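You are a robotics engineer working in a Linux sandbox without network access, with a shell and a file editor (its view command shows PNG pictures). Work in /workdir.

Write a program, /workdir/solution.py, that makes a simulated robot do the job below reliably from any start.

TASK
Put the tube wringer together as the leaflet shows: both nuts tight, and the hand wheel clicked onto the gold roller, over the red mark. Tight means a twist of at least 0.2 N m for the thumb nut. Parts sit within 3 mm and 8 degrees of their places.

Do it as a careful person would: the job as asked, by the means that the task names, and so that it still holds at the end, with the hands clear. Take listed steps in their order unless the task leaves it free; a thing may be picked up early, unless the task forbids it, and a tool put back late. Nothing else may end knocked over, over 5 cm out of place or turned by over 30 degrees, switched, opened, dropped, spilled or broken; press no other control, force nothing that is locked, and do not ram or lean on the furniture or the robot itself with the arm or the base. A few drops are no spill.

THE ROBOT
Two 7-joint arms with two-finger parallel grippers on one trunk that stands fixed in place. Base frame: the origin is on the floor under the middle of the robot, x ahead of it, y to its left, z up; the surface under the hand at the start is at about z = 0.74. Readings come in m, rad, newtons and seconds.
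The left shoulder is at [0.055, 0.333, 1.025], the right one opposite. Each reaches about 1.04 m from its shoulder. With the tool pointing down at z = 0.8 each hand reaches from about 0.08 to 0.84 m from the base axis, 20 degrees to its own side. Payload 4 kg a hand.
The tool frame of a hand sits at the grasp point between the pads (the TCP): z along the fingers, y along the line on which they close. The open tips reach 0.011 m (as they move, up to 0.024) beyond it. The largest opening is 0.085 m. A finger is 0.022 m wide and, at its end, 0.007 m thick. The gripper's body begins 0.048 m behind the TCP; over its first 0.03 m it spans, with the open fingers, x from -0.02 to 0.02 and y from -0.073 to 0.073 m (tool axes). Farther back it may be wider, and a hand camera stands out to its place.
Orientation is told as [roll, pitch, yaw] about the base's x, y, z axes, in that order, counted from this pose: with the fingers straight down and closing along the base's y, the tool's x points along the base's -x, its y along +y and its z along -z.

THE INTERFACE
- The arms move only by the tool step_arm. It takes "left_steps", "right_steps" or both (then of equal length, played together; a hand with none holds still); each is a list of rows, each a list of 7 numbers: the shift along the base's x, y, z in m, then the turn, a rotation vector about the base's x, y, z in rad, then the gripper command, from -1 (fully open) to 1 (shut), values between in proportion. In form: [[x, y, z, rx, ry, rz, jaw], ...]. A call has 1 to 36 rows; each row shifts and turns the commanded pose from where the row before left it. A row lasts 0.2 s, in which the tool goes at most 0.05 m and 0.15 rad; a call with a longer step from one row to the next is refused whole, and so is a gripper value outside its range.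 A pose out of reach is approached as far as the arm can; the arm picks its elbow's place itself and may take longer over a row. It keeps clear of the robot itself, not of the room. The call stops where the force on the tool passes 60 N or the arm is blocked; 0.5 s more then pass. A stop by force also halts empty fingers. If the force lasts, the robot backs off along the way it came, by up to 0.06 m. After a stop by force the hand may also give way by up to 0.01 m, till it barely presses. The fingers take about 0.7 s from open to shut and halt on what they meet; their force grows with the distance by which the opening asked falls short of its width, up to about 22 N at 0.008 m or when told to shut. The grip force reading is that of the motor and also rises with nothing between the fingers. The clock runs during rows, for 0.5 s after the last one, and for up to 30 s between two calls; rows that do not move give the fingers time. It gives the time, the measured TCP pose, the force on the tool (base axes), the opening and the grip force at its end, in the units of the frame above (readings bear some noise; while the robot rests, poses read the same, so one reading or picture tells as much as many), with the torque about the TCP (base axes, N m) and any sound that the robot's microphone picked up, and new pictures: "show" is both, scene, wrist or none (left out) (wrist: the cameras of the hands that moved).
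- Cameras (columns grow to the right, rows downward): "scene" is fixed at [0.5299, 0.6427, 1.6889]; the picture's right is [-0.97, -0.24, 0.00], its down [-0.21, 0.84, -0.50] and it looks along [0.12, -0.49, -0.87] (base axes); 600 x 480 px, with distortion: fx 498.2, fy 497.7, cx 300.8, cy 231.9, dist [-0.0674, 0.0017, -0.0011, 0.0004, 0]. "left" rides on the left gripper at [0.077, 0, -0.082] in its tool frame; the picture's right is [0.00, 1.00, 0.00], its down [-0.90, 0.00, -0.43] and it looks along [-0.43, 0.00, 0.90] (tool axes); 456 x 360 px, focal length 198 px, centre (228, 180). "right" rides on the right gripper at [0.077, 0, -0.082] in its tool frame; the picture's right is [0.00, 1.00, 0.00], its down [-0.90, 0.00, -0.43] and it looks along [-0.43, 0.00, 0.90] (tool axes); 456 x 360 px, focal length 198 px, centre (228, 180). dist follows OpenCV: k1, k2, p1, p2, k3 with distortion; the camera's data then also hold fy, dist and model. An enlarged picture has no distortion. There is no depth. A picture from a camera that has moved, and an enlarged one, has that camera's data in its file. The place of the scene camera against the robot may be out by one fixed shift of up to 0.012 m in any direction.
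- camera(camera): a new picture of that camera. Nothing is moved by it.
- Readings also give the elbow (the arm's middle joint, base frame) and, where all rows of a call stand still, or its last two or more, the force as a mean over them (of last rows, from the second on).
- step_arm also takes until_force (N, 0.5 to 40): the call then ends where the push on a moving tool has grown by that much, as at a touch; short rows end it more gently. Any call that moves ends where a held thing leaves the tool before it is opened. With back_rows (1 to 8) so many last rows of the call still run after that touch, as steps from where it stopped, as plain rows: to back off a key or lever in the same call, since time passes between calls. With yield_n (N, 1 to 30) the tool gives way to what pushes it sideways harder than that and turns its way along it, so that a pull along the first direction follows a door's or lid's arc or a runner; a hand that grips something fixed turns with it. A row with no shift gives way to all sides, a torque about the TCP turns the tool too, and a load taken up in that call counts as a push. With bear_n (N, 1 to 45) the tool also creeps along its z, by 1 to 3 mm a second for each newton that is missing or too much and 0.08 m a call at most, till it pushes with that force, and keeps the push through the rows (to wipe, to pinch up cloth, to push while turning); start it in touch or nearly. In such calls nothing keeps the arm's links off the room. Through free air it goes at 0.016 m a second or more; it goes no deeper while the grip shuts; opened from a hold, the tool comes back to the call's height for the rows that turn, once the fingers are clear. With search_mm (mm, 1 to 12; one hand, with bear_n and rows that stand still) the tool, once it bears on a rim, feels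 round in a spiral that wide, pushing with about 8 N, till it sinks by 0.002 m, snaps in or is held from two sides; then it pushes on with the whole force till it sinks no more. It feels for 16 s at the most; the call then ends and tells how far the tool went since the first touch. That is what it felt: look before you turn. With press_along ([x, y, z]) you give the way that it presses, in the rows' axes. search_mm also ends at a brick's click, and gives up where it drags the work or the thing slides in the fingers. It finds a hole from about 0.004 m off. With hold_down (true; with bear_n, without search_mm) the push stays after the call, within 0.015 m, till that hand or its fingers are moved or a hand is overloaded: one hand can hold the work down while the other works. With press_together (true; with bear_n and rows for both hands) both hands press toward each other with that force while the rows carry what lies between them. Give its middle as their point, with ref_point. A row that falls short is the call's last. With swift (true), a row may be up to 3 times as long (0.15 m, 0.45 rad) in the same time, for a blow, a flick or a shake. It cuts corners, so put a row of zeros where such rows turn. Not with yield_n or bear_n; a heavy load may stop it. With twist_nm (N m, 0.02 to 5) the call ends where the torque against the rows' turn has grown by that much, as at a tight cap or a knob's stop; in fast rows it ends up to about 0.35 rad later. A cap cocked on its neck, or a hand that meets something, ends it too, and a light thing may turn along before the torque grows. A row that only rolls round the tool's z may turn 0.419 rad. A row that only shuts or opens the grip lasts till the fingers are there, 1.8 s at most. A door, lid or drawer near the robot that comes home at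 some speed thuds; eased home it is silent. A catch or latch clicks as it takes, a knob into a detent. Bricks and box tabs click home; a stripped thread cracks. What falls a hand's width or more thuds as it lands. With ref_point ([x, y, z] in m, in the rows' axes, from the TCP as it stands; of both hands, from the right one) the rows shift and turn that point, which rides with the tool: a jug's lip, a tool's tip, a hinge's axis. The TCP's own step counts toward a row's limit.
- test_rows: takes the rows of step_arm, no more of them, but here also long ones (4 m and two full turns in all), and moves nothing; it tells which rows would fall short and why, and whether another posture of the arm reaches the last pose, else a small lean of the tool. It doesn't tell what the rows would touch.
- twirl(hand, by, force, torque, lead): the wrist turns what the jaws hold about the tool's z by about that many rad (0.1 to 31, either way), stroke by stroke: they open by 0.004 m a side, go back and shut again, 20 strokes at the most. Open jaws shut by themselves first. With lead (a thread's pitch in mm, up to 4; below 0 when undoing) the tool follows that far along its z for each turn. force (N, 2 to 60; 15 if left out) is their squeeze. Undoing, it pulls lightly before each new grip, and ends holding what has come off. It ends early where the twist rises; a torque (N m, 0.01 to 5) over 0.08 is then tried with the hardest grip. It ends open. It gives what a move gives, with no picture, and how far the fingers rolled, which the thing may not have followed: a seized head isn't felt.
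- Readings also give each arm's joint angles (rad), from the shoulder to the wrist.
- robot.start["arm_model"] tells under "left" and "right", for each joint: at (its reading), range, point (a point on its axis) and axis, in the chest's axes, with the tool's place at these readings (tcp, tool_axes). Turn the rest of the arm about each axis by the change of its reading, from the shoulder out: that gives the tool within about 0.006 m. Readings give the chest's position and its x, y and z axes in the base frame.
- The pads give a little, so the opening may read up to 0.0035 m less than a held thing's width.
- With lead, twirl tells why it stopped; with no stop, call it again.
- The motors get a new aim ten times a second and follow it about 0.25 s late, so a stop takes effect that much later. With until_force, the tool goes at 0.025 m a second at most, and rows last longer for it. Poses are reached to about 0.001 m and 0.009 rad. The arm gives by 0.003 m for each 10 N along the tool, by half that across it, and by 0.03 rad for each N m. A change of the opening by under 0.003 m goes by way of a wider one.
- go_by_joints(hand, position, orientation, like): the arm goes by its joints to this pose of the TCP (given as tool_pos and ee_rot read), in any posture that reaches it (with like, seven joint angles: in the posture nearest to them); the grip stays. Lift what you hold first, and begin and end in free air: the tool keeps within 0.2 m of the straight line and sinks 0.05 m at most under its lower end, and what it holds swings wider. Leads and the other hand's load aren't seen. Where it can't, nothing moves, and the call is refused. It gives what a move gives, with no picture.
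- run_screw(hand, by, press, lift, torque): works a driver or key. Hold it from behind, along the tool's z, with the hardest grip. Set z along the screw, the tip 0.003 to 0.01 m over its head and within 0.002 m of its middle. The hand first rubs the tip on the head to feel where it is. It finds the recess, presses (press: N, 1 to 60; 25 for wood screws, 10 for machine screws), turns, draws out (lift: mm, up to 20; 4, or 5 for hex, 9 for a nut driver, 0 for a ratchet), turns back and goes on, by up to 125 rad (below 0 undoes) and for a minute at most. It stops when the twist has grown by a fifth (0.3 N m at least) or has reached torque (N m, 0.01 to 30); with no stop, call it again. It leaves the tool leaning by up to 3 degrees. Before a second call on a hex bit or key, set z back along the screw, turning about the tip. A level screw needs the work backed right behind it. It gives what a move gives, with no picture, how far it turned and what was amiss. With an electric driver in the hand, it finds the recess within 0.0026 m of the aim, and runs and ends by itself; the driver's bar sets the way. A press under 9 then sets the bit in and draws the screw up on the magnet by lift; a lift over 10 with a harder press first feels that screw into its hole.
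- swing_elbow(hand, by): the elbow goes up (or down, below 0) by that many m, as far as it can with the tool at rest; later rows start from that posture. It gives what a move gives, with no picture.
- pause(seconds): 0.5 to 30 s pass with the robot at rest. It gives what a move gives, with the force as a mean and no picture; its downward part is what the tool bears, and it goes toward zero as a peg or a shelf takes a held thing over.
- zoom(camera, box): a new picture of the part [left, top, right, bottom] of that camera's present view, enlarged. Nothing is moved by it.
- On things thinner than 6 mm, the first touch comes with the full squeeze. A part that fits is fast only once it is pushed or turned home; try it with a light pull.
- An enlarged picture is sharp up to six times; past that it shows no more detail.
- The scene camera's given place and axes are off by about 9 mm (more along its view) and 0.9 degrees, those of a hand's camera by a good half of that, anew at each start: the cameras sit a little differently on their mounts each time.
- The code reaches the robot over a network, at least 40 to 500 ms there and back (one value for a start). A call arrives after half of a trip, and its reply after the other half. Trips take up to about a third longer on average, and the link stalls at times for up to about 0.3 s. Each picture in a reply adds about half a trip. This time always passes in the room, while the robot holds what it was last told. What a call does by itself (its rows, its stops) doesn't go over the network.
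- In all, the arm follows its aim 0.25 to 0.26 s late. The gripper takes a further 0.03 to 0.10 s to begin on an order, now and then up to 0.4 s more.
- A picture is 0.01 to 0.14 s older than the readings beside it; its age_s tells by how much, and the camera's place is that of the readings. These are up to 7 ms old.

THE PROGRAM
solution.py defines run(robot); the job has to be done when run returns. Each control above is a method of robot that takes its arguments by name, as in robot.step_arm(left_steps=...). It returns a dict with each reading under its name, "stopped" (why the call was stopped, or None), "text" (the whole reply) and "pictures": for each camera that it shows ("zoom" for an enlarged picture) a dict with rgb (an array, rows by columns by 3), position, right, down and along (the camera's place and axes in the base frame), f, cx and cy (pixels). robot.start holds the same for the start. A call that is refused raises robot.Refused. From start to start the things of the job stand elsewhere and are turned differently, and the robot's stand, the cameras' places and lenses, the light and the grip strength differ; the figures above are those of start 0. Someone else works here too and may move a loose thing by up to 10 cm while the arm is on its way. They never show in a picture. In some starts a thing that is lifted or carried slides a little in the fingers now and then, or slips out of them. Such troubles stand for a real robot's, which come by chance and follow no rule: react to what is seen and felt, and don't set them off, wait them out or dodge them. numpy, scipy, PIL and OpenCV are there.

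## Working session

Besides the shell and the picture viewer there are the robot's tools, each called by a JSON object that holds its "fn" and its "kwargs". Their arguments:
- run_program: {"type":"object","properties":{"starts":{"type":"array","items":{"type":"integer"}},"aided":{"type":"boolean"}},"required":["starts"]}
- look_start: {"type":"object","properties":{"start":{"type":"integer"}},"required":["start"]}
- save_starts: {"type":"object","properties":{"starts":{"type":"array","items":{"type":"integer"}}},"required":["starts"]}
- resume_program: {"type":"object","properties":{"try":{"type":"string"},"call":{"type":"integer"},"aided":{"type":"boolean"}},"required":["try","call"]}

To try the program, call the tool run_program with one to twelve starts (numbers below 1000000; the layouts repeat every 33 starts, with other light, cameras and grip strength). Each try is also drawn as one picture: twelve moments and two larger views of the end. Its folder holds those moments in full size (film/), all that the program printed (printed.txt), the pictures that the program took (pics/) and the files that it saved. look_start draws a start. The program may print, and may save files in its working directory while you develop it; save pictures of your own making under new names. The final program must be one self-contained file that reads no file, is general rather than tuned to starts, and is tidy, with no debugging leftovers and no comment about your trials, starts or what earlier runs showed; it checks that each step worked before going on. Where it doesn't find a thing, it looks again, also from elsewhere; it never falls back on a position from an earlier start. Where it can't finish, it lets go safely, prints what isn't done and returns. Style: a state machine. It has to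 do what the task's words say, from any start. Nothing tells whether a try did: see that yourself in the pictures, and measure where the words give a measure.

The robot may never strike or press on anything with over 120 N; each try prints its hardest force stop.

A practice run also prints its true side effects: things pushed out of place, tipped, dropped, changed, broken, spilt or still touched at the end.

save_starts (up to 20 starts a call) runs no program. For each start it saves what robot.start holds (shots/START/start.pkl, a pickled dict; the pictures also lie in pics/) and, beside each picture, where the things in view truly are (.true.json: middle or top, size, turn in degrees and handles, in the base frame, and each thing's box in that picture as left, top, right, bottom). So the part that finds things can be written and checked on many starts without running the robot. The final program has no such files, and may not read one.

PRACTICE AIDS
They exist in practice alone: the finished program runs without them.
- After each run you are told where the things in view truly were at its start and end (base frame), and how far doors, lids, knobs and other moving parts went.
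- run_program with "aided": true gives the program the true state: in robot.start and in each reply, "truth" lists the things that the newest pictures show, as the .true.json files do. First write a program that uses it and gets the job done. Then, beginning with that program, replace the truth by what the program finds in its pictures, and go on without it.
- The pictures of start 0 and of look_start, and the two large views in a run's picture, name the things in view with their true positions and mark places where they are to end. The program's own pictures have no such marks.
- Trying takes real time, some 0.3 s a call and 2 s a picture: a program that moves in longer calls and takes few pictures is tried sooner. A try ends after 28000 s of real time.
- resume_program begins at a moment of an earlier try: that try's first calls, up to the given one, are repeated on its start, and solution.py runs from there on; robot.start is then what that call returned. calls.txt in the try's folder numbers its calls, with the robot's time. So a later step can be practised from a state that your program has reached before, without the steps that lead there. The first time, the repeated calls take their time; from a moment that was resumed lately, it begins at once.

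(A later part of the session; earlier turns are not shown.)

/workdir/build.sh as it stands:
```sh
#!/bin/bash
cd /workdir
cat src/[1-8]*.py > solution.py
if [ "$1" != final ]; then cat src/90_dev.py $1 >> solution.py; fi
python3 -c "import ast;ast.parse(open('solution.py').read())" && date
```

```bash
cd /workdir; sed -n 331,700p src/60_job.py; cat src/96_retest.py; cat t32.py | head -30
```

```text
                                    frame[:3, :3] @ step.travel * MM + 0.006 * Z)
        return cost + 10 * wobble, goal

    def plan(self, picks, spot=None):
        """The best move that takes the part to its place, or to a spot on the table."""
        best = Move()
        for pick in picks:
            if pick.cost < best.cost:
                cost, goal = self.plan_place(pick, spot)
                best = cheapest([best, replace(pick, cost=pick.cost + cost, goal=goal, spot=spot)])
        return best

    def free_spots(self, part, rest):
        """Clear places on the table near the frame; for each, the part lying there at several yaws."""
        others, places = self.obstacles(self.arm), []
        for x, y in itertools.product(np.arange(-0.2, 0.21, 0.05), (-0.15, -0.11, 0, 0.1)):
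            point = carry(self.facing(), (x, y, 0.01))
            gap = min(shape.distance(carry(inverse(T), point)) for shape, T in others) - part.kind.shape.reach
            ease = min(arm.stretch(pose(point + 0.06 * Z, DOWN)) for arm in self.arms)
            if gap > 0.025 and ease < -0.02:
                places.append((np.linalg.norm(point - part.pose[:3, 3]) - 3 * min(gap, 0.06), point))
        yaws = yaw_of(self.frame) + np.arange(8 if part.fallen and rest.period else 1) * np.pi / 4
        return [[Part(part.kind, rest, rest.at(*point[:2], 0, yaw)) for yaw in yaws]
                for _, point in sorted(places, key=lambda place: place[0])]

    def onward_cost(self, spot):
        picks = self.picks(spot, min(spot.rest.grasps))
        return cheapest(picks).cost if spot.fallen else self.plan(picks).cost

    def plan_relay(self, part, limit):
        """A part that can't go straight to its place is first set down where it can be gripped better."""
        for onward in part.rest.grasps:
            picks = self.picks(part, onward)
            for spots in self.free_spots(part, part.kind.rests[onward])[:10]:
                moves = [move for move in (self.plan(picks, spot) for spot in spots) if move.arm]
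                costs = [self.onward_cost(move.spot) for move in moves]
                moves = [replace(move, cost=move.cost + cost) for move, cost in zip(moves, costs) if cost < limit - 0.5]
                if moves:
                    return cheapest(moves)
        return Move()

    def choose(self):
        """Decides which part is taken for the next step of the leaflet, and how it gets to its place."""
        kind, options = self.step.kind, []
        for self.part in [part for part in self.loose if part.kind is kind]:
            options.append((self.plan(self.picks(self.part, 0)), self.part))
        if not options:
            raise Trouble(f"no {kind.name} was seen")
        for self.move, self.part in sorted(options, key=lambda option: (not option[1].perched, option[0].cost)):
            if self.move.cost > 2.0 + self.part.fallen:
                relay = self.plan_relay(self.part, self.move.cost)
                self.move = relay if relay.arm else self.move
            if self.move.arm:
                self.use(self.move.arm)
                return self.approach
            self.mistaken.append(self.part)
        raise Trouble(f"no way to take the {kind.name} to its place")

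    # ------------------------------------------------------------ picking

    def approach(self):
        """Looks at the part from one side, then from close over it, to make sure where it lies now."""
        arm, part, move = self.arm, self.part, self.move
        kind, views = part.kind, []
        self.aim = move.start @ move.tool
        arm.opening = move.opening
        over = backed(self.aim, APPROACH)
        aside = min((self.lifted(shifted(over, 0.08 * s * over[:3, 1])) for s in SIDES),
                    key=lambda T: arm.strain(T) + 15 * self.crowding(T) + 0.5 * arm.miss(T))
        for T in aside, over:
            self.travel(T)
            views.insert(0, arm.look(around(move.start, kind.shape, 0.018), self.assembly(arm)))
        heights = part.level + np.array([0, -0.02, 0.02]) if part.perched else ()
        seen = self.spot(views, kind, move.start[:3, 3], 0.025, heights)
        if not seen or seen[0].score < LEAST_SCORE:
            self.aim = None
            self.mistaken.append(part)
            raise Trouble(f"the {kind.name} is not where it was seen")
        expected = part.rest
        part.rest, part.pose = seen[0].rest, seen[0].rest.nearest(seen[0].pose, move.start)
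        tool = part.pose @ move.tool
        off = distance_between(tool, self.aim)
        blocked = clearance(tool, arm.opening, self.obstacles(arm)) < 0 or arm.stretch(tool) > 0.003
        self.looks += 1
        if part.rest is not expected or off > (0.002 if blocked and self.looks < 4 else 0.01):
            return self.choose if self.looks < 7 else self.recover
        return self.pick

    def pick(self):
        arm, part, move = self.arm, self.part, self.move
        tool = part.pose @ move.tool
        self.mistaken.append(part)
        arm.move(backed(tool, APPROACH - 0.005), backed(tool, 0.028), stride=0.015)
        if (arm.feel(tool, 7, stride=5 * MM) or arm.is_pressing()) and arm.miss(tool) > 3 * MM:
            raise Trouble(f"the fingers met something on the way to the {part.kind.name}")
        arm.settle(tool, 0.9 * MM)
        arm.grip(0)
        if not -4.5 * MM < arm.width - move.width < 2.5 * MM:
            raise Trouble(f"the fingers missed the {part.kind.name}")
        arm.load = move.width
        self.in_hand = centred(inverse(arm.pose) @ part.pose, move.tool)
        self.mistaken.pop()
        self.loose.remove(part)
        self.aim, self.looks = None, 0
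        if self.is_entered():
            move.goal = part.pose
            return self.insert
        if arm.feel(shifted(arm.pose, 0.02 * Z), 15, stride=5 * MM):
            arm.load = None
            self.mistaken.append(part)
            raise Trouble(f"the {part.kind.name} does not lift")
        return self.set_down if move.spot else self.carry_over

    def check_hold(self):
        """Measures how the part sits in the fingers, where it may have slid; tells if it is the right way round."""
        arm, kind = self.arm, self.part.kind
        view = arm.look(around(arm.pose @ self.in_hand, kind.shape, 0.008))
        axes = self.in_hand[:3, :3].T ** 2

        def fit(start, shift, pitch, blur):
            spread = np.r_[axes @ [shift, 0.3 * MM, shift / 2], axes @ [0.01, pitch, 0.01] * (1 - kind.spin)]
            return refine([view], kind.shape, start, spread, blur)

        firm, slid = (fit(view.tool @ self.in_hand, *freedom) for freedom in (FIRM_HOLD, LOOSE_HOLD))
        sight = unit(firm[0][:3, 3] - view.eye)
        at_same_depth = shifted(slid[0], sight * ((firm[0] - slid[0])[:3, 3] @ sight))
        has_slid = slid[1] > firm[1] + 0.08 and distance_between(at_same_depth, firm[0]) > 1.5 * MM
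        T, support = slid if has_slid else firm
        self.in_hand = inverse(view.tool) @ T
        return not kind.rests[0].two_ended or fit(reversed_ends(kind.shape, T), *FIRM_HOLD)[1] < support + 0.06

    def holding(self, T):
        """The tool's pose that holds the part at this pose."""
        return T @ inverse(self.in_hand)

    def set_down(self):
        arm, part, move = self.arm, self.part, self.move
        self.aim = self.holding(move.goal)
        self.convey(self.holding(shifted(move.goal, 0.015 * Z)))
        self.check_hold()
        arm.settle(self.holding(shifted(move.goal, 0.012 * Z)), 1.2 * MM)
        arm.feel(self.holding(shifted(move.goal, -0.008 * Z)), 3)
        part.rest, part.pose = move.spot.rest, move.goal
        self.loose.append(part)
        self.let_go()
        return self.choose

    def let_go(self):
        """Opens and backs off; the robot may halt once on the way, as the pads lose the part."""
        arm = self.arm
        arm.grip(self.move.width + RELEASE_OPENING)
        clear = backed(arm.pose, APPROACH)
        arm.step(arm.rows_through([clear], 0.015))
        if arm.stopped:
            arm.move(clear, stride=0.015)
        self.aim = None

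    # ------------------------------------------------------------ fitting

    @property
    def seat(self):
        """The part's place, turned as the move has planned it."""
        return self.step.kind.rests[0].nearest(self.arm.frame @ self.step.seat, self.move.goal)

    @property
    def out(self):
        """The direction in which the part would leave its place."""
        return unit(self.arm.frame[:3, :3] @ self.step.travel)

    @property
    def mouth(self):
        return np.linalg.norm(self.step.travel) * MM

    def tool_at(self, distance):
        """The tool's pose that holds the part this far out of its place."""
        return self.holding(shifted(self.seat, self.out * distance))

    def distance_out(self):
        return (self.arm.pose @ self.in_hand - self.seat)[:3, 3] @ self.out

    def is_in(self):
        return self.distance_out() < (self.step.short + 1.8) * MM

    def is_entered(self):
        """Whether the held part is already on its way in."""
        held, distance = self.arm.pose @ self.in_hand, self.distance_out()
        meant = shifted(self.step.kind.rests[0].nearest(self.seat, held), self.out * distance)
        return distance < self.mouth - 2 * MM and distance_between(held, meant) < 8 * MM

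    def detour(self):
        """Points that lead round the robot's side of the wringer to the end at which the part belongs.

        What falls on the wringer bounces far, and what falls close behind it is hard to reach.
        """
        facing = self.facing()
        (x, y, z), (seat_x, seat_y, _) = carry(inverse(facing), [self.arm.pose[:3, 3], self.seat[:3, 3]])
        end = np.sign(seat_x) * (abs(seat_x) > 0.02)
        if abs(x) < 0.07 and y > -0.06:
            return []
        corners = [(0.15 * end, seat_y)] if end else []
        if x * end < 0.07:
            corners.insert(0, (0.13 * end, -0.1))
            if y > -0.06:
                corners.insert(0, (np.copysign(0.19, x), -0.1))
        return [carry(facing, (*corner, z)) for corner in corners]

    def carry_over(self):
        self.aim, goal = self.tool_at(0), self.tool_at(self.mouth + 0.008)
        self.convey(*(pose(point, goal[:3, :3]) for point in self.detour()), goal)
        return self.insert

    def insert(self):
        """Brings the part home by touch; where it catches, feels round for the opening."""
        arm, step = self.arm, self.step
        self.at_place = True
        for attempt in range(4):
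            if not self.is_entered():
                if not self.check_hold():
                    raise Trouble(f"the {step.kind.name} is the wrong way round")
                arm.move(self.tool_at(self.mouth + 0.002), stride=0.01)
                arm.settle(self.tool_at(self.mouth + 0.002), 0.7 * MM)
            arm.clicks = 0
            arm.feel(self.tool_at((step.short - 9) * MM), 8)
            if attempt and not self.is_in():
                arm.step([np.zeros(6)] * 3, bear_n=8, search_mm=2 + attempt, press_along=(-self.out).tolist())
            if step.kind is HAND_WHEEL and self.distance_out() < 7 * MM:
                return self.click_on
            if self.is_in():
                return self.tighten if step.kind is THUMB_NUT else self.press_home
            arm.move(shifted(arm.pose, self.out * (self.mouth + 0.008 - self.distance_out())), stride=0.01)
        raise Trouble(f"the {step.kind.name} does not go in")

    def tighten(self):
        """Runs the nut down till the wrist has twice felt the torque, centring the fingers on it as it sinks."""
        arm, felt, short = self.arm, 0, min(self.distance_out() / MM + 1, self.step.short)
        arm.load = None
        for call in range(1, 15):
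            torque = float(np.interp(call, (6, 10), NUT_TORQUES))
            arm.call("twirl", hand=arm.side, by=9, force=15, torque=torque, lead=THREAD_PITCH)
            felt = felt + 1 if "torque asked for" in arm.text else 0
            if felt == 2:
                return self.press_home
            if arm.width < self.move.width - 5 * MM:
                raise Trouble("the thumb nut left the fingers")
            rim = self.seat[:3, 3] + Z * (2.5 + max(short - 1.45 * THREAD_PITCH * call, 0)) * MM
            bite = (6 - 20 * np.linalg.norm(yaw_and_lean(arm.pose)[1])) * MM
            arm.opening = self.move.width + 0.012
            arm.feel(pose(rim - arm.pose[:3, 2] * (tip_depth(self.move.width) - bite), arm.pose[:3, :3]), 5)
        raise Trouble("the thumb nut does not come tight")

    def click_on(self):
        """Pushes the wheel till it is heard to click, or else holds against a light pull."""
        arm = self.arm
        arm.feel(shifted(arm.pose, -0.018 * self.out), 5 if arm.clicks else 20)
        if arm.clicks or arm.feel(shifted(arm.pose, self.out * (self.mouth + 0.008)), 4, stride=MM) and self.is_in():
            return self.press_home
        raise Trouble("the hand wheel does not click on")

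    def press_home(self):
        """Lets the part go and presses on it with the shut fingers, which also tells how deep it sits."""
        arm, step = self.arm, self.step
        touch = first_touch(arm.pose, self.out, step.kind.shape, self.seat)
        self.let_go()
        arm.grip(0)
        arm.move(shifted(touch, self.out * 0.016), stride=0.015)
        proud = self.probe(touch)
        self.at_place = False
        if abs(proud) > 2.5 * MM:
            raise Trouble(f"the {step.kind.name} sits {proud / MM:.1f} mm off its place")
        self.done.append(step)
        self.states, self.failed = 0, []
        return self.choose

    def probe(self, touch):
        """Feels in toward the part's place and backs off; tells how far short of this pose the tips met something."""
        arm = self.arm
        arm.feel(shifted(touch, -self.out * 0.009), 4)
        proud = (arm.pose - touch)[:3, 3] @ self.out + TOUCH_GIVE
        clear = shifted(arm.pose, self.out * 0.01)
        arm.move(clear, backed(clear, 0.03), stride=0.015)
        return proud

    # ------------------------------------------------------------ when something goes wrong, and at the end

    def recover(self):
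        """Frees the hand, putting down what it holds, and then looks where everything lies."""
        arm = self.arm
        if all(other.frame is None for other in self.arms):
            self.frame = None
            return self.start
        if self.aim is not None:
            self.failed.append((arm, self.aim))
            self.aim = None
        at_place, self.at_place = self.at_place, False
        if arm.load is not None:
            return self.put_back
        self.upset.append(self.step.kind)
        arm.grip(max(arm.opening, arm.width + RELEASE_OPENING))
        with contextlib.suppress(Trouble):
            arm.move(backed(arm.pose, 0.03), stride=0.01)
        if at_place:
            return self.feel_place
        arm.park()
        return self.survey

    def feel_place(self):
        """A part that was lost at its place may still be in it; if the fingers feel it there, they grip it anew."""
        arm, part, move = self.arm, self.part, self.move
        touch = first_touch(self.tool_at(0), self.out, part.kind.shape, self.seat)
        arm.opening = 0
        self.travel(arm.leaned(shifted(touch, self.out * (self.mouth + 0.008))))
        proud = self.probe(touch)
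        if not -2.5 * MM < proud < self.mouth - 2 * MM:
            raise Trouble(f"the {part.kind.name} is not in its place")
        part.rest, part.pose = part.kind.rests[0], shifted(self.seat, self.out * proud)
        self.loose.append(part)
        arm.opening = move.width + RELEASE_OPENING
        self.travel(backed(part.pose @ move.tool, APPROACH))
        return self.pick

    def put_back(self):
        arm, part, pick = self.arm, self.part, replace(self.move, cost=0)
        arm.feel(shifted(arm.pose, self.out * 0.005), 15)
        spots = [spot for rest in {part.kind.rests[0], part.rest} for spots in self.free_spots(part, rest)[:6]
                 for spot in spots]
        move = cheapest(self.plan([replace(pick, cost=spot.fallen)], spot) for spot in spots)
        if not move.arm:
            raise Trouble(f"no room to put the {part.kind.name} down")
        self.move = move
        return self.set_down

    def finish(self):
        """Leaves the hands empty and clear, and tells how the job stands."""
        for arm in self.arms:
            try:
                if arm.load is not None:
                    arm.feel(shifted(arm.pose, -Z * (arm.pose[2, 3] - TABLE)), 3)
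                    self.let_go()
                arm.park()
            except Trouble as trouble:
                print(f"Trouble: {trouble}")
        left = [step.kind.name for step in STEPS if step not in self.done]
        print(f"Not fitted: {', '.join(left)}." if left else "The tube wringer is assembled.")


def centred(in_hand, tool):
    """The part's pose in the tool's axes once the pads have squared it and pushed it to their middle."""
    meant = inverse(tool)
    pitch = turn_vector(in_hand[:3, :3] @ meant[:3, :3].T)[1]
    return pose((in_hand[0, 3], meant[1, 3], in_hand[2, 3]), turn(Y * pitch) @ meant[:3, :3])


def run(robot):
    Job(robot).run()

# dev: after the job, tries each nut again with 0.2 N m
HOLDS = []
_ph = Job.press_home
def press_home(self):
    if self.step.kind is THUMB_NUT: HOLDS.append((self.arm, self.arm.pose))
    return _ph(self)
Job.press_home = press_home
_fin = Job.finish
def finish(self):
    for arm, T in HOLDS if not self.step else ():
        self.use(arm); arm.opening = 0.04; self.travel(shifted(T, 0.03 * Z)); arm.feel(T, 5)
        arm.call("twirl", hand=arm.side, by=1.5, force=15, torque=0.21, lead=1.0)
        print('retest', re.sub(r'\s+', ' ', ' '.join(x for x in arm.text.split('\n') if not x.startswith(('left_', 'right_', 'chest', 'time'))))[:170])
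        arm.grip(0.04); arm.move(shifted(arm.pose, 0.04 * Z))
    _fin(self)
Job.finish = finish
from base import *
import re
rows=[]
for d in sorted(glob.glob('runs/01[4-7]_start*/dev.txt')):
    txt=open(d).read(); S=pickle.load(open(d[:-8]+'/states.pkl','rb'))
    o=next((x for x in S if x[1]=='choose'),None)
    if not o: continue
    F=np.array(o[2][3]['frame'][1]); F=F if F[:2,1]@F[:2,3]>0 else F@HALF_TURNS[1]; F0=np.array(o[2][3]['frame'][1])
    for seg in txt.split('  DROP ')[1:]:
        head=seg.split('\n')[0]; name=head.split(' at row')[0]
        at=carry(inverse(F)@F0,np.array([float(x) for x in re.findall(r'-?\d+\.\d*',head.split('frame')[1])])*MM)
        m=re.search(r'true (\[.*\])',seg)
        if not m or name not in('pressure block','thumb nut'): continue
        P=np.array([carry(inverse(F),c) for c,_ in eval(m.group(1))]); P=P[[abs(p[2]-0.0814)>0.003 and abs(p[2]-0.1125)>0.002 for p in P]]
        if len(P): p=P[np.argmin(np.linalg.norm(P[:,:2]-at[:2],axis=1))]; rows.append((name[:3],*np.round(at*1000).astype(int),*np.round((p-at)[:2]*1000).astype(int),int(p[2]*1000)))
for r in sorted(rows,key=lambda r:(r[0],r[3])): print('%s(%d,%d,%d)%+d%+d/%d'%r,end='  ')
print()
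j=state('26:176',41); print([(p.kind.name,round(p.score,2),np.round(p.pose[:3,3],3),p.perched) for p in j.loose if p.kind is PRESSURE_BLOCK])
for p in j.loose:
    if p.perched:
        j.part=p; print([ (o,[(m.arm.side,round(m.cost,2),m.width) for m in j.picks(p,o)[:3]]) for o in (0,1)])
        for w,tool in p.rest.grasps[1]:
            if abs((p.pose@tool)[2,2])>0.99: print(w,clearance(p.pose@tool,w+TIGHT_OPENING,j.obstacles(j.arms[0])))
```

```bash
cd /workdir; cp -r src tmp/src_v8; ./build.sh src/96_retest.py; cat src/90_dev.py | head -140; ls runs | tail -20
```

```text
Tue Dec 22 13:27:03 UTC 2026

# ================================================================ DEV
import pickle, time, re, builtins
np.set_printoptions(precision=2, suppress=True, linewidth=220)
LOG = []; JOB = []; LINES = []
def say(*a): LINES.append(' '.join(str(x) for x in a))
PRINTED = []
def print(*a, **k):
    say(*a); PRINTED.append(a)
    if len(PRINTED) < 7 or not str(a[0]).startswith('Trouble'): builtins.print(f"[{len(SAVED) - 1}]", *a, **k)
def _short(T): return f"({T[0,3]:.4f},{T[1,3]:.4f},{T[2,3]:.4f},{np.degrees(yaw_of(T) if abs(T[2,0]) < 0.7 else np.arctan2(T[1,2], T[0,2])):.1f})"
def _part(p): return f"{p.kind.name}/{p.kind.rests.index(p.rest)} {p.score:.2f} {_short(p.pose)}"
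_read = Arm.read
def read(self, reply):
    _read(self, reply); self.time = reply['time']
    extra = ' | '.join(x for x in reply['text'].split('\n') if not x.startswith(('left_', 'right_', 'chest', 'time')) and ('allow a turn' not in x or 'short' in x or 'reach' in x))
    extra = re.sub(r'the force on the tool changed by as much.*?tool got', 'TOUCH', extra)
    if extra: say('     >', f"{reply['time']:.0f}s", 'F', self.force, 'T', reply[self.side + '_wrist_torque'], 'w', self.width, _short(self.pose), extra[:420])
Arm.read = read
_look = Arm.look
def look(self, points=None, screens=()):
    v = _look(self, points, screens); j = JOB[0]; truth = self.robot.last.get('truth')
    LOG.append(dict(state=j.now, rgb=v.rgb, given=v.given, f=v.f, centre=v.centre, side=self.side, tool=v.tool, width=self.width, reading=self.pose, truth=truth,
                    mount=self.camera.mount.copy(), shift=self.camera.shift.copy(), frame=j.frame, done=[STEPS.index(s) for s in j.done], fits=[]))
    v.index = len(LOG) - 1
    if truth and j.now not in ('calibrate', 'find_frame') and j.part:
        t = [(t['centre'], t['yaw']) for t in truth if j.step.kind.name in t['name']]
        if t and t != getattr(j, 'last_truth', None): say(f'    view#{v.index} true', t)
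        j.last_truth = t
    return v
Arm.look = look
_refine = refine
SHAPES = dict(FRAME=FRAME, GOLD=GOLD, SILVER=SILVER, BLOCK=BLOCK, BRIDGE=BRIDGE, NUT=NUT, WHEEL=WHEEL)
def refine(views, shape, T, spread, blur=2 * MM, calibrate=False):
    T2, s = _refine(views, shape, T, spread, blur, calibrate)
    name = next((k for k, v in SHAPES.items() if v is shape), 'other')
    for v in views:
        if hasattr(v, 'index'): LOG[v.index]['fits'].append((name, T, T2, s)); LOG[v.index]['mount'] = v.camera.mount.copy(); LOG[v.index]['shift'] = v.camera.shift.copy()
    if JOB[0].now not in ('survey', 'approach', 'find_frame', 'search_frame'):
        d = inverse(T) @ T2
        say(f"    fit#{getattr(views[0], 'index', '')} {name} s={s:.2f} {_short(T2)} d={d[:3,3]*1000} {np.degrees(turn_vector(d[:3,:3]))}", views[0].camera.mount * 1000 if calibrate else '')
    return T2, s
_spot = spot_parts
def spot_parts(views, *a, **k):
    r = _spot(views, *a, **k)
    if JOB[0].now != 'survey': say(f'    spot#{views[0].index}', '; '.join(_part(p).split('/')[1] for p in sorted(r, key=lambda p: -p.score)[:4]))
    return r
_feel = Arm.feel
def feel(self, goal, force, stride=2 * MM, **o):
    j = JOB[0]
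    def where():
        if self.load is None or j.move.spot is not None: return (self.pose - goal)[:3, 3] * 1000
        return self.frame[:3, :3].T @ (self.pose @ j.in_hand - j.seat)[:3, 3] * 1000
    a = where(); r = _feel(self, goal, force, stride, **o)
    say('    feel', a, '->', where(), 'F', self.force)
    return r
Arm.feel = feel
_move = Arm.move
def move(self, *goals, **k):
    try:
        return _move(self, *goals, **k)
    except Trouble as t:
        if 'short' in str(t) or 'stopped' in str(t): say('    MOVE FAILED', self.side, [(_short(g), f'{self.stretch(g):.3f}', f'{self.winding(g):.2f}') for g in goals], 'q', self.joints, '|', self.text.replace('\n', ' | '))
        raise
Arm.move = move
def _wrap(name):
    f = getattr(Job, name)
    def g(self, *a, **k):
        old = getattr(self, 'now', ''); self.now = name; t = time.process_time()
        if not old: SAVED.append((self.robot.n, name, _enc(self, set())))
        number = len(SAVED) - 1
        try:
            return f(self, *a, **k)
        finally:
            info = ''
            if name in ('survey', 'search_frame'): info = '; '.join(_part(p) for p in self.loose)
            if name == 'choose' and self.step and self.move.arm: m = self.move; info = f"{_part(self.part)} {m.arm.side} cost {m.cost:.2f} lean {np.degrees(np.linalg.norm(yaw_and_lean(m.start @ m.tool)[1])):.0f}/{np.degrees(np.linalg.norm(yaw_and_lean(m.goal @ m.tool)[1])):.0f} spot {m.spot and _part(m.spot)}"
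            if name in ('pick', 'carry_over'): a_ = self.arm or self.arms[1]; info = f"w {a_.width} q {a_.joints}"
            say(f"[{number}] {name} t={max(a.time for a in self.arms):.0f} cpu={time.process_time()-t:.1f} {info}"); self.now = old
    setattr(Job, name, g)
for _n in 'start find_frame calibrate survey choose approach pick set_down carry_over insert tighten click_on press_home put_back search_frame recover feel_place finish'.split():
    if hasattr(Job, _n): _wrap(_n)
import io, base64, zlib, traceback
class Proxy:
    def __init__(self, robot): self._r, self.start, self.Refused, self.n = robot, robot.start, robot.Refused, 0
    def __getattr__(self, name):
        f = getattr(self._r, name)
        def g(**k):
            r = f(**k); self.n += 1; self.last = r
            return r
        return g
def _objects():
    return [*KINDS, *STEPS, *SHAPES.values(), *(r for k in KINDS for r in k.rests)]
CLASSES = dict(Job=Job, Arm=Arm, Camera=Camera, Part=Part, Move=Move)
def _enc(o, memo):
    for k, x in enumerate(_objects()):
        if o is x: return ('@obj', k)
    if isinstance(o, Proxy): return ('@robot',)
    if type(o).__name__ in CLASSES:
        if id(o) in memo: return ('@ref', id(o))
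        memo.add(id(o)); return ('@new', id(o), type(o).__name__, {k: _enc(v, memo) for k, v in o.__dict__.items()})
    if isinstance(o, list): return [_enc(x, memo) for x in o]
    if isinstance(o, tuple): return ('@tuple', [_enc(x, memo) for x in o])
    if isinstance(o, np.ndarray): return ('@arr', o.tolist())
    if isinstance(o, np.generic): return o.item()
    if isinstance(o, (int, float, str, bool, type(None))): return o
    return None
def _dec(o, robot, memo):
    if isinstance(o, list): return [_dec(x, robot, memo) for x in o]
    if not isinstance(o, tuple): return o
    if o[0] == '@obj': return _objects()[o[1]]
    if o[0] == '@robot': return robot
    if o[0] == '@ref': return memo[o[1]]
    if o[0] == '@arr': return np.array(o[1])
    if o[0] == '@tuple': return tuple(_dec(x, robot, memo) for x in o[1])
    x = memo[o[1]] = object.__new__(CLASSES[o[2]])
    for k, v in o[3].items(): setattr(x, k, _dec(v, robot, memo))
    return x
SAVED = []; RESUME = None
def run(robot):
    robot = Proxy(robot)
    if RESUME is None:
        j = Job(robot)
    else:
        n, name, state = pickle.loads(zlib.decompress(base64.b64decode(RESUME)))
        j = _dec(state, robot, {}); robot.n = n; j.start = getattr(j, name)
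        for k, v in DEFAULTS.items(): j.__dict__.setdefault(k, v)
    JOB.append(j); j.now = ''
    try:
        j.run()
    except Exception:
        print(traceback.format_exc())
    finally:
        for l in LOG: l['rgb'] = cv2.imencode('.png', l['rgb'])[1]
        pickle.dump(LOG, open('log.pkl', 'wb')); pickle.dump(SAVED, open('states.pkl', 'wb')); open('dev.txt', 'w').write('\n'.join(LINES) + '\n')
DEFAULTS = {}
023_start111
023_start113
023_start117
023_start135
023_start138
023_start143
023_start145
023_start75
024_start111
024_start165
024_start168
024_start172
024_start176
024_start181
025_start172
026_start111
026_start165
026_start168
026_start172
026_start176
```

{"fn": "run_program", "kwargs": {"starts": [111,176,40,84,172,198,200,203,207,212], "aided": true}}

```text
start 111: the program ran to its end; ended at 1154 s after 322 calls; force stops 0; side effects: none; picture: runs/027_start111/film.png
truly, at the start (base frame, m): gold roller middle [0.489, -0.312, 0.761], turned 50.0 degrees; silver roller middle [0.55, -0.288, 0.761], turned 20.0 degrees; pressure block middle [0.732, 0.03, 0.755], turned -85.0 degrees; pressure block middle [0.836, 0.277, 0.755], turned -40.0 degrees; wringer bridge middle [0.488, 0.246, 0.752], turned -64.0 degrees; hand wheel middle [0.622, -0.272, 0.769], turned -168.0 degrees; thumb nut middle [0.51, -0.03, 0.747], turned -39.0 degrees; thumb nut middle [0.74, 0.074, 0.747], turned 116.0 degrees; roller rest middle [0.555, -0.287, 0.746], turned -78.0 degrees
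truly, at the end (base frame, m): gold roller middle [0.616, -0.035, 0.775], turned 3.0 degrees; silver roller middle [0.616, -0.024, 0.801], turned 4.0 degrees; pressure block middle [0.616, -0.076, 0.821], turned 0.0 degrees; wringer bridge middle [0.616, -0.025, 0.849], turned -90.0 degrees; hand wheel middle [0.616, -0.103, 0.775], turned 180.0 degrees; thumb nut middle [0.597, 0.026, 0.853], turned -37.0 degrees; thumb nut middle [0.635, -0.076, 0.853], turned 65.0 degrees; blue painting middle [0.526, -0.6, 0.748], turned -86.0 degrees; roller rest middle [0.556, -0.287, 0.746], turned -78.0 degrees; crimson swatch middle [0.604, 0.627, 0.75], turned -96.0 degrees; green painting middle [0.656, -0.6, 0.748], turned -93.0 degrees
[24] Trouble: the part left the fingers
[60] retest fingers rolled: 0.017 strokes: 2 stopped: the twist at the wrist rose to the torque asked for
[60] retest fingers rolled: 0.017 strokes: 2 stopped: the twist at the wrist rose to the torque asked for
[61] The tube wringer is assembled.

start 176: the program ran to its end; ended at 1164 s after 378 calls; force stops 0; side effects: none; picture: runs/027_start176/film.png
truly, at the start (base frame, m): gold roller middle [0.542, -0.157, 0.761], turned 37.0 degrees; silver roller middle [0.607, -0.146, 0.761], turned 8.0 degrees; pressure block middle [0.528, 0.105, 0.755], turned -16.0 degrees; pressure block middle [0.633, 0.301, 0.755], turned -173.0 degrees; wringer bridge middle [0.671, 0.44, 0.752], turned -9.0 degrees; hand wheel middle [0.68, -0.146, 0.769], turned 180.0 degrees; thumb nut middle [0.725, 0.305, 0.747], turned 157.0 degrees; thumb nut middle [0.711, 0.192, 0.747], turned 42.0 degrees; roller rest middle [0.612, -0.146, 0.746], turned -90.0 degrees
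truly, at the end (base frame, m): gold roller middle [0.617, 0.115, 0.775], turned 1.0 degrees; silver roller middle [0.616, 0.126, 0.801], turned 1.0 degrees; pressure block middle [0.616, 0.176, 0.821], turned -90.0 degrees; pressure block middle [0.616, 0.074, 0.821], turned 180.0 degrees; wringer bridge middle [0.617, 0.124, 0.849], turned -90.0 degrees; hand wheel middle [0.617, 0.047, 0.775], turned 180.0 degrees; thumb nut middle [0.597, 0.176, 0.853], turned 101.0 degrees; thumb nut middle [0.635, 0.074, 0.853], turned 157.0 degrees; blue painting middle [0.526, -0.45, 0.748], turned -86.0 degrees; green painting middle [0.656, -0.45, 0.748], turned -93.0 degrees
[36] Trouble: the part left the fingers
[70] retest fingers rolled: 0.017 strokes: 2 stopped: the twist at the wrist rose to the torque asked for
[70] retest fingers rolled: 0.017 strokes: 2 stopped: the twist at the wrist rose to the torque asked for
[71] The tube wringer is assembled.

start 40: the program ran to its end; ended at 1148 s after 317 calls; force stops 0; side effects: none; picture: runs/027_start40/film.png
truly, at the start (base frame, m): gold roller middle [0.629, -0.214, 0.761], turned 35.0 degrees; silver roller middle [0.695, -0.205, 0.761], turned 6.0 degrees; pressure block middle [0.412, -0.044, 0.755], turned 132.0 degrees; pressure block middle [0.529, -0.079, 0.755], turned -33.0 degrees; wringer bridge middle [0.624, 0.214, 0.752], turned -7.0 degrees; hand wheel middle [0.768, -0.208, 0.769], turned 178.0 degrees; thumb nut middle [0.753, 0.1, 0.747], turned 101.0 degrees; thumb nut middle [0.776, 0.163, 0.747], turned -7.0 degrees; roller rest middle [0.7, -0.206, 0.746], turned -92.0 degrees
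truly, at the end (base frame, m): gold roller middle [0.616, -0.035, 0.775], turned 1.0 degrees; silver roller middle [0.616, -0.024, 0.801], turned -2.0 degrees; pressure block middle [0.616, 0.026, 0.821], turned 90.0 degrees; pressure block middle [0.616, -0.076, 0.821], turned -90.0 degrees; wringer bridge middle [0.615, -0.026, 0.849], turned -90.0 degrees; hand wheel middle [0.616, -0.103, 0.775], turned -180.0 degrees; thumb nut middle [0.597, 0.026, 0.853], turned 67.0 degrees; thumb nut middle [0.635, -0.076, 0.853], turned -23.0 degrees; blue painting middle [0.526, -0.6, 0.748], turned -86.0 degrees; crimson swatch middle [0.604, 0.628, 0.75], turned -96.0 degrees
[16] Trouble: the pressure block is not where it was seen
[58] retest fingers rolled: 0.017 strokes: 2 stopped: the twist at the wrist rose to the torque asked for
[58] retest fingers rolled: 1.501 strokes: 4
[59] The tube wringer is assembled.

start 84: the program ran to its end; ended at 946 s after 259 calls; force stops 0; side effects: none; picture: runs/027_start84/film.png
truly, at the start (base frame, m): gold roller middle [0.616, -0.35, 0.761], turned 47.0 degrees; silver roller middle [0.678, -0.328, 0.761], turned 17.0 degrees; pressure block middle [0.532, -0.225, 0.755], turned -38.0 degrees; pressure block middle [0.52, -0.04, 0.755], turned 160.0 degrees; wringer bridge middle [0.722, 0.234, 0.752], turned -115.0 degrees; hand wheel middle [0.75, -0.316, 0.769], turned -170.0 degrees; thumb nut middle [0.577, -0.048, 0.747], turned -149.0 degrees; thumb nut middle [0.606, 0.086, 0.747], turned -33.0 degrees; roller rest middle [0.683, -0.327, 0.746], turned -80.0 degrees
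truly, at the end (base frame, m): gold roller middle [0.666, -0.085, 0.775], turned 159.0 degrees; silver roller middle [0.666, -0.074, 0.801], turned 8.0 degrees; pressure block middle [0.666, -0.126, 0.821], turned -90.0 degrees; pressure block middle [0.666, -0.024, 0.821], turned 90.0 degrees; wringer bridge middle [0.666, -0.075, 0.849], turned -90.0 degrees; hand wheel middle [0.666, -0.153, 0.775], turned -180.0 degrees; thumb nut middle [0.647, -0.024, 0.853], turned 55.0 degrees; thumb nut middle [0.685, -0.126, 0.853], turned 16.0 degrees; blue painting middle [0.576, -0.65, 0.748], turned -86.0 degrees; crimson swatch middle [0.654, 0.577, 0.75], turned -96.0 degrees
[55] retest fingers rolled: 0.017 strokes: 2 stopped: the twist at the wrist rose to the torque asked for
[55] retest fingers rolled: 0.0 strokes: 2 stopped: the twist at the wrist rose to the torque asked for
[56] The tube wringer is assembled.

start 172: the program ran to its end; ended at 1308 s after 370 calls; force stops 0; side effects: none; picture: runs/027_start172/film.png
truly, at the start (base frame, m): gold roller middle [0.629, -0.214, 0.761], turned 35.0 degrees; silver roller middle [0.695, -0.206, 0.761], turned 6.0 degrees; pressure block middle [0.412, -0.044, 0.755], turned 132.0 degrees; pressure block middle [0.529, -0.079, 0.755], turned -33.0 degrees; wringer bridge middle [0.624, 0.214, 0.752], turned -7.0 degrees; hand wheel middle [0.768, -0.208, 0.769], turned 178.0 degrees; thumb nut middle [0.753, 0.1, 0.747], turned 101.0 degrees; thumb nut middle [0.776, 0.163, 0.747], turned -7.0 degrees; roller rest middle [0.7, -0.206, 0.746], turned -92.0 degrees
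truly, at the end (base frame, m): gold roller middle [0.616, -0.035, 0.775], turned 178.0 degrees; silver roller middle [0.616, -0.025, 0.801], turned 178.0 degrees; pressure block middle [0.616, -0.076, 0.821], turned 90.0 degrees; pressure block middle [0.616, 0.026, 0.821], turned 0.0 degrees; wringer bridge middle [0.617, -0.025, 0.849], turned -90.0 degrees; hand wheel middle [0.615, -0.103, 0.775], turned 180.0 degrees; thumb nut middle [0.597, 0.026, 0.853], turned 61.0 degrees; thumb nut middle [0.635, -0.076, 0.853], turned -17.0 degrees; blue painting middle [0.526, -0.6, 0.748], turned -86.0 degrees; crimson swatch middle [0.604, 0.627, 0.75], turned -96.0 degrees
[20] Trouble: the pressure block is not where it was seen
[25] Trouble: the pressure block is not where it was seen
[38] Trouble: the pressure block is not where it was seen
[74] retest fingers rolled: 0.017 strokes: 2 stopped: the twist at the wrist rose to the torque asked for
[74] retest fingers rolled: 0.262 strokes: 2 stopped: the twist at the wrist rose to the torque asked for
[75] The tube wringer is assembled.

start 198: the program ran to its end; ended at 930 s after 281 calls; force stops 0; side effects: none; picture: runs/027_start198/film.png
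truly, at the start (base frame, m): gold roller middle [0.626, -0.156, 0.761], turned 26.0 degrees; silver roller middle [0.692, -0.158, 0.761], turned -4.0 degrees; pressure block middle [0.723, 0.283, 0.755], turned 16.0 degrees; pressure block middle [0.805, 0.317, 0.755], turned 85.0 degrees; wringer bridge middle [0.659, 0.436, 0.752], turned -76.0 degrees; hand wheel middle [0.764, -0.172, 0.769], turned 169.0 degrees; thumb nut middle [0.638, 0.254, 0.747], turned 119.0 degrees; thumb nut middle [0.847, 0.045, 0.747], turned -11.0 degrees
truly, at the end (base frame, m): gold roller middle [0.716, 0.115, 0.775], turned 1.0 degrees; silver roller middle [0.716, 0.126, 0.801], turned 0.0 degrees; pressure block middle [0.716, 0.176, 0.821], turned 0.0 degrees; pressure block middle [0.716, 0.074, 0.821], turned 90.0 degrees; wringer bridge middle [0.716, 0.124, 0.849], turned 90.0 degrees; hand wheel middle [0.716, 0.047, 0.775], turned 0.0 degrees; thumb nut middle [0.697, 0.176, 0.853], turned 174.0 degrees; thumb nut middle [0.735, 0.074, 0.853], turned 170.0 degrees; blue painting middle [0.626, -0.45, 0.748], turned -86.0 degrees
[57] retest fingers rolled: 0.017 strokes: 2 stopped: the twist at the wrist rose to the torque asked for
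[57] retest fingers rolled: 0.0 strokes: 2 stopped: the twist at the wrist rose to the torque asked for
[58] The tube wringer is assembled.

start 200: the program ran to its end; ended at 950 s after 248 calls; force stops 0; side effects: none; picture: runs/027_start200/film.png
truly, at the start (base frame, m): gold roller middle [0.597, -0.257, 0.761], turned 72.0 degrees; silver roller middle [0.644, -0.211, 0.761], turned 42.0 degrees; pressure block middle [0.448, -0.043, 0.755], turned 54.0 degrees; pressure block middle [0.733, 0.022, 0.755], turned -156.0 degrees; wringer bridge middle [0.575, 0.311, 0.752], turned -32.0 degrees; hand wheel middle [0.704, -0.17, 0.769], turned -145.0 degrees; thumb nut middle [0.496, -0.024, 0.747], turned 27.0 degrees; thumb nut middle [0.505, 0.045, 0.747], turned -168.0 degrees; roller rest middle [0.648, -0.209, 0.746], turned -55.0 degrees
truly, at the end (base frame, m): gold roller middle [0.616, 0.015, 0.775], turned 1.0 degrees; silver roller middle [0.616, 0.025, 0.801], turned 1.0 degrees; pressure block middle [0.616, 0.076, 0.821], turned 0.0 degrees; pressure block middle [0.616, -0.026, 0.821], turned -180.0 degrees; wringer bridge middle [0.616, 0.024, 0.849], turned -90.0 degrees; hand wheel middle [0.616, -0.053, 0.775], turned 180.0 degrees; thumb nut middle [0.635, -0.026, 0.853], turned 52.0 degrees; thumb nut middle [0.597, 0.076, 0.853], turned -155.0 degrees; blue painting middle [0.526, -0.55, 0.748], turned -86.0 degrees; crimson swatch middle [0.604, 0.677, 0.75], turned -96.0 degrees
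[53] retest fingers rolled: 0.0 strokes: 2 stopped: the twist at the wrist rose to the torque asked for
[53] retest fingers rolled: 0.017 strokes: 2 stopped: the twist at the wrist rose to the torque asked for
[54] The tube wringer is assembled.

start 203: the program ran to its end; ended at 1247 s after 368 calls; force stops 0; side effects: none; picture: runs/027_start203/film.png
truly, at the start (base frame, m): gold roller middle [0.587, -0.14, 0.761], turned 38.0 degrees; silver roller middle [0.652, -0.128, 0.761], turned 9.0 degrees; pressure block middle [0.621, -0.02, 0.755], turned -23.0 degrees; pressure block middle [0.784, 0.24, 0.755], turned 171.0 degrees; wringer bridge middle [0.859, 0.404, 0.752], turned 121.0 degrees; hand wheel middle [0.725, -0.126, 0.769], turned -179.0 degrees; thumb nut middle [0.524, 0.1, 0.747], turned -88.0 degrees; thumb nut middle [0.595, 0.252, 0.747], turned 85.0 degrees; roller rest middle [0.657, -0.128, 0.746], turned -89.0 degrees
truly, at the end (base frame, m): gold roller middle [0.666, 0.115, 0.775], turned 0.0 degrees; silver roller middle [0.666, 0.126, 0.801], turned 0.0 degrees; pressure block middle [0.666, 0.176, 0.821], turned -90.0 degrees; pressure block middle [0.666, 0.074, 0.821], turned -180.0 degrees; wringer bridge middle [0.666, 0.125, 0.849], turned 90.0 degrees; hand wheel middle [0.666, 0.047, 0.775], turned 180.0 degrees; thumb nut middle [0.647, 0.176, 0.853], turned -35.0 degrees; thumb nut middle [0.685, 0.074, 0.853], turned 106.0 degrees; blue painting middle [0.576, -0.45, 0.748], turned -86.0 degrees
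[30] Trouble: the part left the fingers
[37] Trouble: the part left the fingers
[56] Trouble: the part left the fingers
[73] retest fingers rolled: 0.0 strokes: 2 stopped: the twist at the wrist rose to the torque asked for
[73] retest fingers rolled: 0.0 strokes: 2 stopped: the twist at the wrist rose to the torque asked for
[74] The tube wringer is assembled.

start 207: the program ran to its end; ended at 1018 s after 287 calls; force stops 0; side effects: none; picture: runs/027_start207/film.png
truly, at the start (base frame, m): gold roller middle [0.574, -0.159, 0.761], turned 31.0 degrees; silver roller middle [0.64, -0.155, 0.761], turned 2.0 degrees; pressure block middle [0.502, 0.212, 0.755], turned -6.0 degrees; pressure block middle [0.722, 0.202, 0.755], turned -43.0 degrees; wringer bridge middle [0.536, 0.021, 0.752], turned 126.0 degrees; hand wheel middle [0.712, -0.162, 0.769], turned 174.0 degrees; thumb nut middle [0.821, -0.02, 0.747], turned -49.0 degrees; thumb nut middle [0.676, 0.222, 0.747], turned 35.0 degrees; roller rest middle [0.644, -0.155, 0.746], turned -96.0 degrees
truly, at the end (base frame, m): gold roller middle [0.667, 0.015, 0.775], turned 0.0 degrees; silver roller middle [0.666, 0.026, 0.801], turned 0.0 degrees; pressure block middle [0.666, -0.026, 0.821], turned -90.0 degrees; pressure block middle [0.666, 0.076, 0.821], turned -90.0 degrees; wringer bridge middle [0.665, 0.024, 0.849], turned 90.0 degrees; hand wheel middle [0.667, -0.053, 0.775], turned -180.0 degrees; thumb nut middle [0.685, -0.026, 0.853], turned 95.0 degrees; thumb nut middle [0.647, 0.076, 0.853], turned 86.0 degrees; blue painting middle [0.576, -0.55, 0.748], turned -86.0 degrees
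[57] retest fingers rolled: 0.017 strokes: 2 stopped: the twist at the wrist rose to the torque asked for
[57] retest fingers rolled: 0.017 strokes: 2 stopped: the twist at the wrist rose to the torque asked for
[58] The tube wringer is assembled.

start 212: the program ran to its end; ended at 1044 s after 296 calls; force stops 0; side effects: none; picture: runs/027_start212/film.png
truly, at the start (base frame, m): gold roller middle [0.646, -0.291, 0.761], turned 57.0 degrees; silver roller middle [0.704, -0.259, 0.761], turned 27.0 degrees; pressure block middle [0.512, 0.039, 0.755], turned 94.0 degrees; pressure block middle [0.72, 0.23, 0.755], turned 42.0 degrees; wringer bridge middle [0.79, 0.311, 0.752], turned 89.0 degrees; hand wheel middle [0.773, -0.235, 0.769], turned -161.0 degrees; thumb nut middle [0.54, -0.004, 0.747], turned 144.0 degrees; thumb nut middle [0.606, 0.156, 0.747], turned 75.0 degrees; roller rest middle [0.709, -0.258, 0.746], turned -71.0 degrees; blue painting middle [0.576, -0.55, 0.748], turned -86.0 degrees
truly, at the end (base frame, m): gold roller middle [0.667, 0.015, 0.775], turned 1.0 degrees; silver roller middle [0.667, 0.026, 0.801], turned 1.0 degrees; pressure block middle [0.666, 0.076, 0.821], turned 90.0 degrees; pressure block middle [0.666, -0.026, 0.821], turned 0.0 degrees; wringer bridge middle [0.667, 0.026, 0.849], turned -90.0 degrees; hand wheel middle [0.667, -0.053, 0.775], turned 180.0 degrees; thumb nut middle [0.647, 0.076, 0.853], turned -162.0 degrees; thumb nut middle [0.685, -0.026, 0.853], turned 22.0 degrees; blue painting middle [0.576, -0.55, 0.748], turned -86.0 degrees
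[28] Trouble: the bridge is not where it was seen
[58] retest fingers rolled: 0.0 strokes: 2 stopped: the twist at the wrist rose to the torque asked for
[58] retest fingers rolled: 0.0 strokes: 2 stopped: the twist at the wrist rose to the torque asked for
[59] The tube wringer is assembled.
```

```bash
cd /workdir; cat seg.sh; ./seg.sh 027 40 46 59 330
```

```text
#!/bin/bash
# seg.sh RUN START FROM TO : dev log between two states
f=$(ls -d /workdir/runs/$(printf %03d $1)_start$2)/dev.txt
awk -v a=$3 -v b=$4 'BEGIN{on=(a==0)} {if(on)print} /^\[[0-9]+\] [a-z_]+ t=/{n=substr($1,2)+0; if(n>=a-1)on=1; if(n>=b)exit}' $f | cut -c1-${5:-230}ls: cannot access '/workdir/runs/023_start40': No such file or directory
awk: cmd. line:1: fatal: cannot open file `/dev.txt' for reading: No such file or directory
```

```bash
cd /workdir; ./seg.sh 027 172 66 75 300 | tail -50; ls runs/027_start40; cat src/95_nut.py
```

```text
calls.txt
dev.txt
film
film.png
log.pkl
pics
printed.txt
solution.py
states.pkl

# dev: follows the nut's true turn through the twirls
def nut_true(self):
    r = self.robot.camera(camera=self.arm.side)
    return [(t['centre'][2], t['yaw']) for t in r['truth'] if 'nut' in t['name'] and np.hypot(*(np.array(t['centre']) - self.seat[:3, 3])[:2]) < 0.01]
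NUTS = []
def tighten(self):
    arm = self.arm; arm.load = None; NUTS.append(1); out = []
    def centre(call, bite=6):
        rim = self.seat[:3, 3] + Z * (2.5 + max(self.step.short - 1.45 * THREAD_PITCH * call, 0)) * MM
        arm.opening = self.move.width + 0.012
        arm.feel(pose(rim - arm.pose[:3, 2] * (tip_depth(self.move.width) - bite * MM), arm.pose[:3, :3]), 5)
    def tw(by, torque, force=15):
        arm.call("twirl", hand=arm.side, by=by, force=force, torque=torque, lead=THREAD_PITCH)
        out.append(f"{torque}:{re.search('rolled: ([-0-9.]+)', arm.text).group(1)}{'T' * ('asked' in arm.text)}{'CRACK' * ('crack' in arm.text)}>{nut_true(self)[0][1]:.0f}")
    out.append(f'start {nut_true(self)}')
    for call in range(1, 5):
        tw(9, 0.28); centre(call)
    for torque in (0.05, 0.1, 0.15, 0.2, 0.24, 0.28, 0.28, 0.35) if len(NUTS) == 1 else (0.28, 0.28, 0.21, 0.21, 0.28, 0.35):
        tw(3, torque); centre(9)
    builtins.print(' '.join(out))
    if len(NUTS) == 2: raise SystemExit
    return self.press_home
Job.tighten = tightenls: cannot access '/workdir/runs/023_start172': No such file or directory
awk: cmd. line:1: fatal: cannot open file `/dev.txt' for reading: No such file or directory
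```

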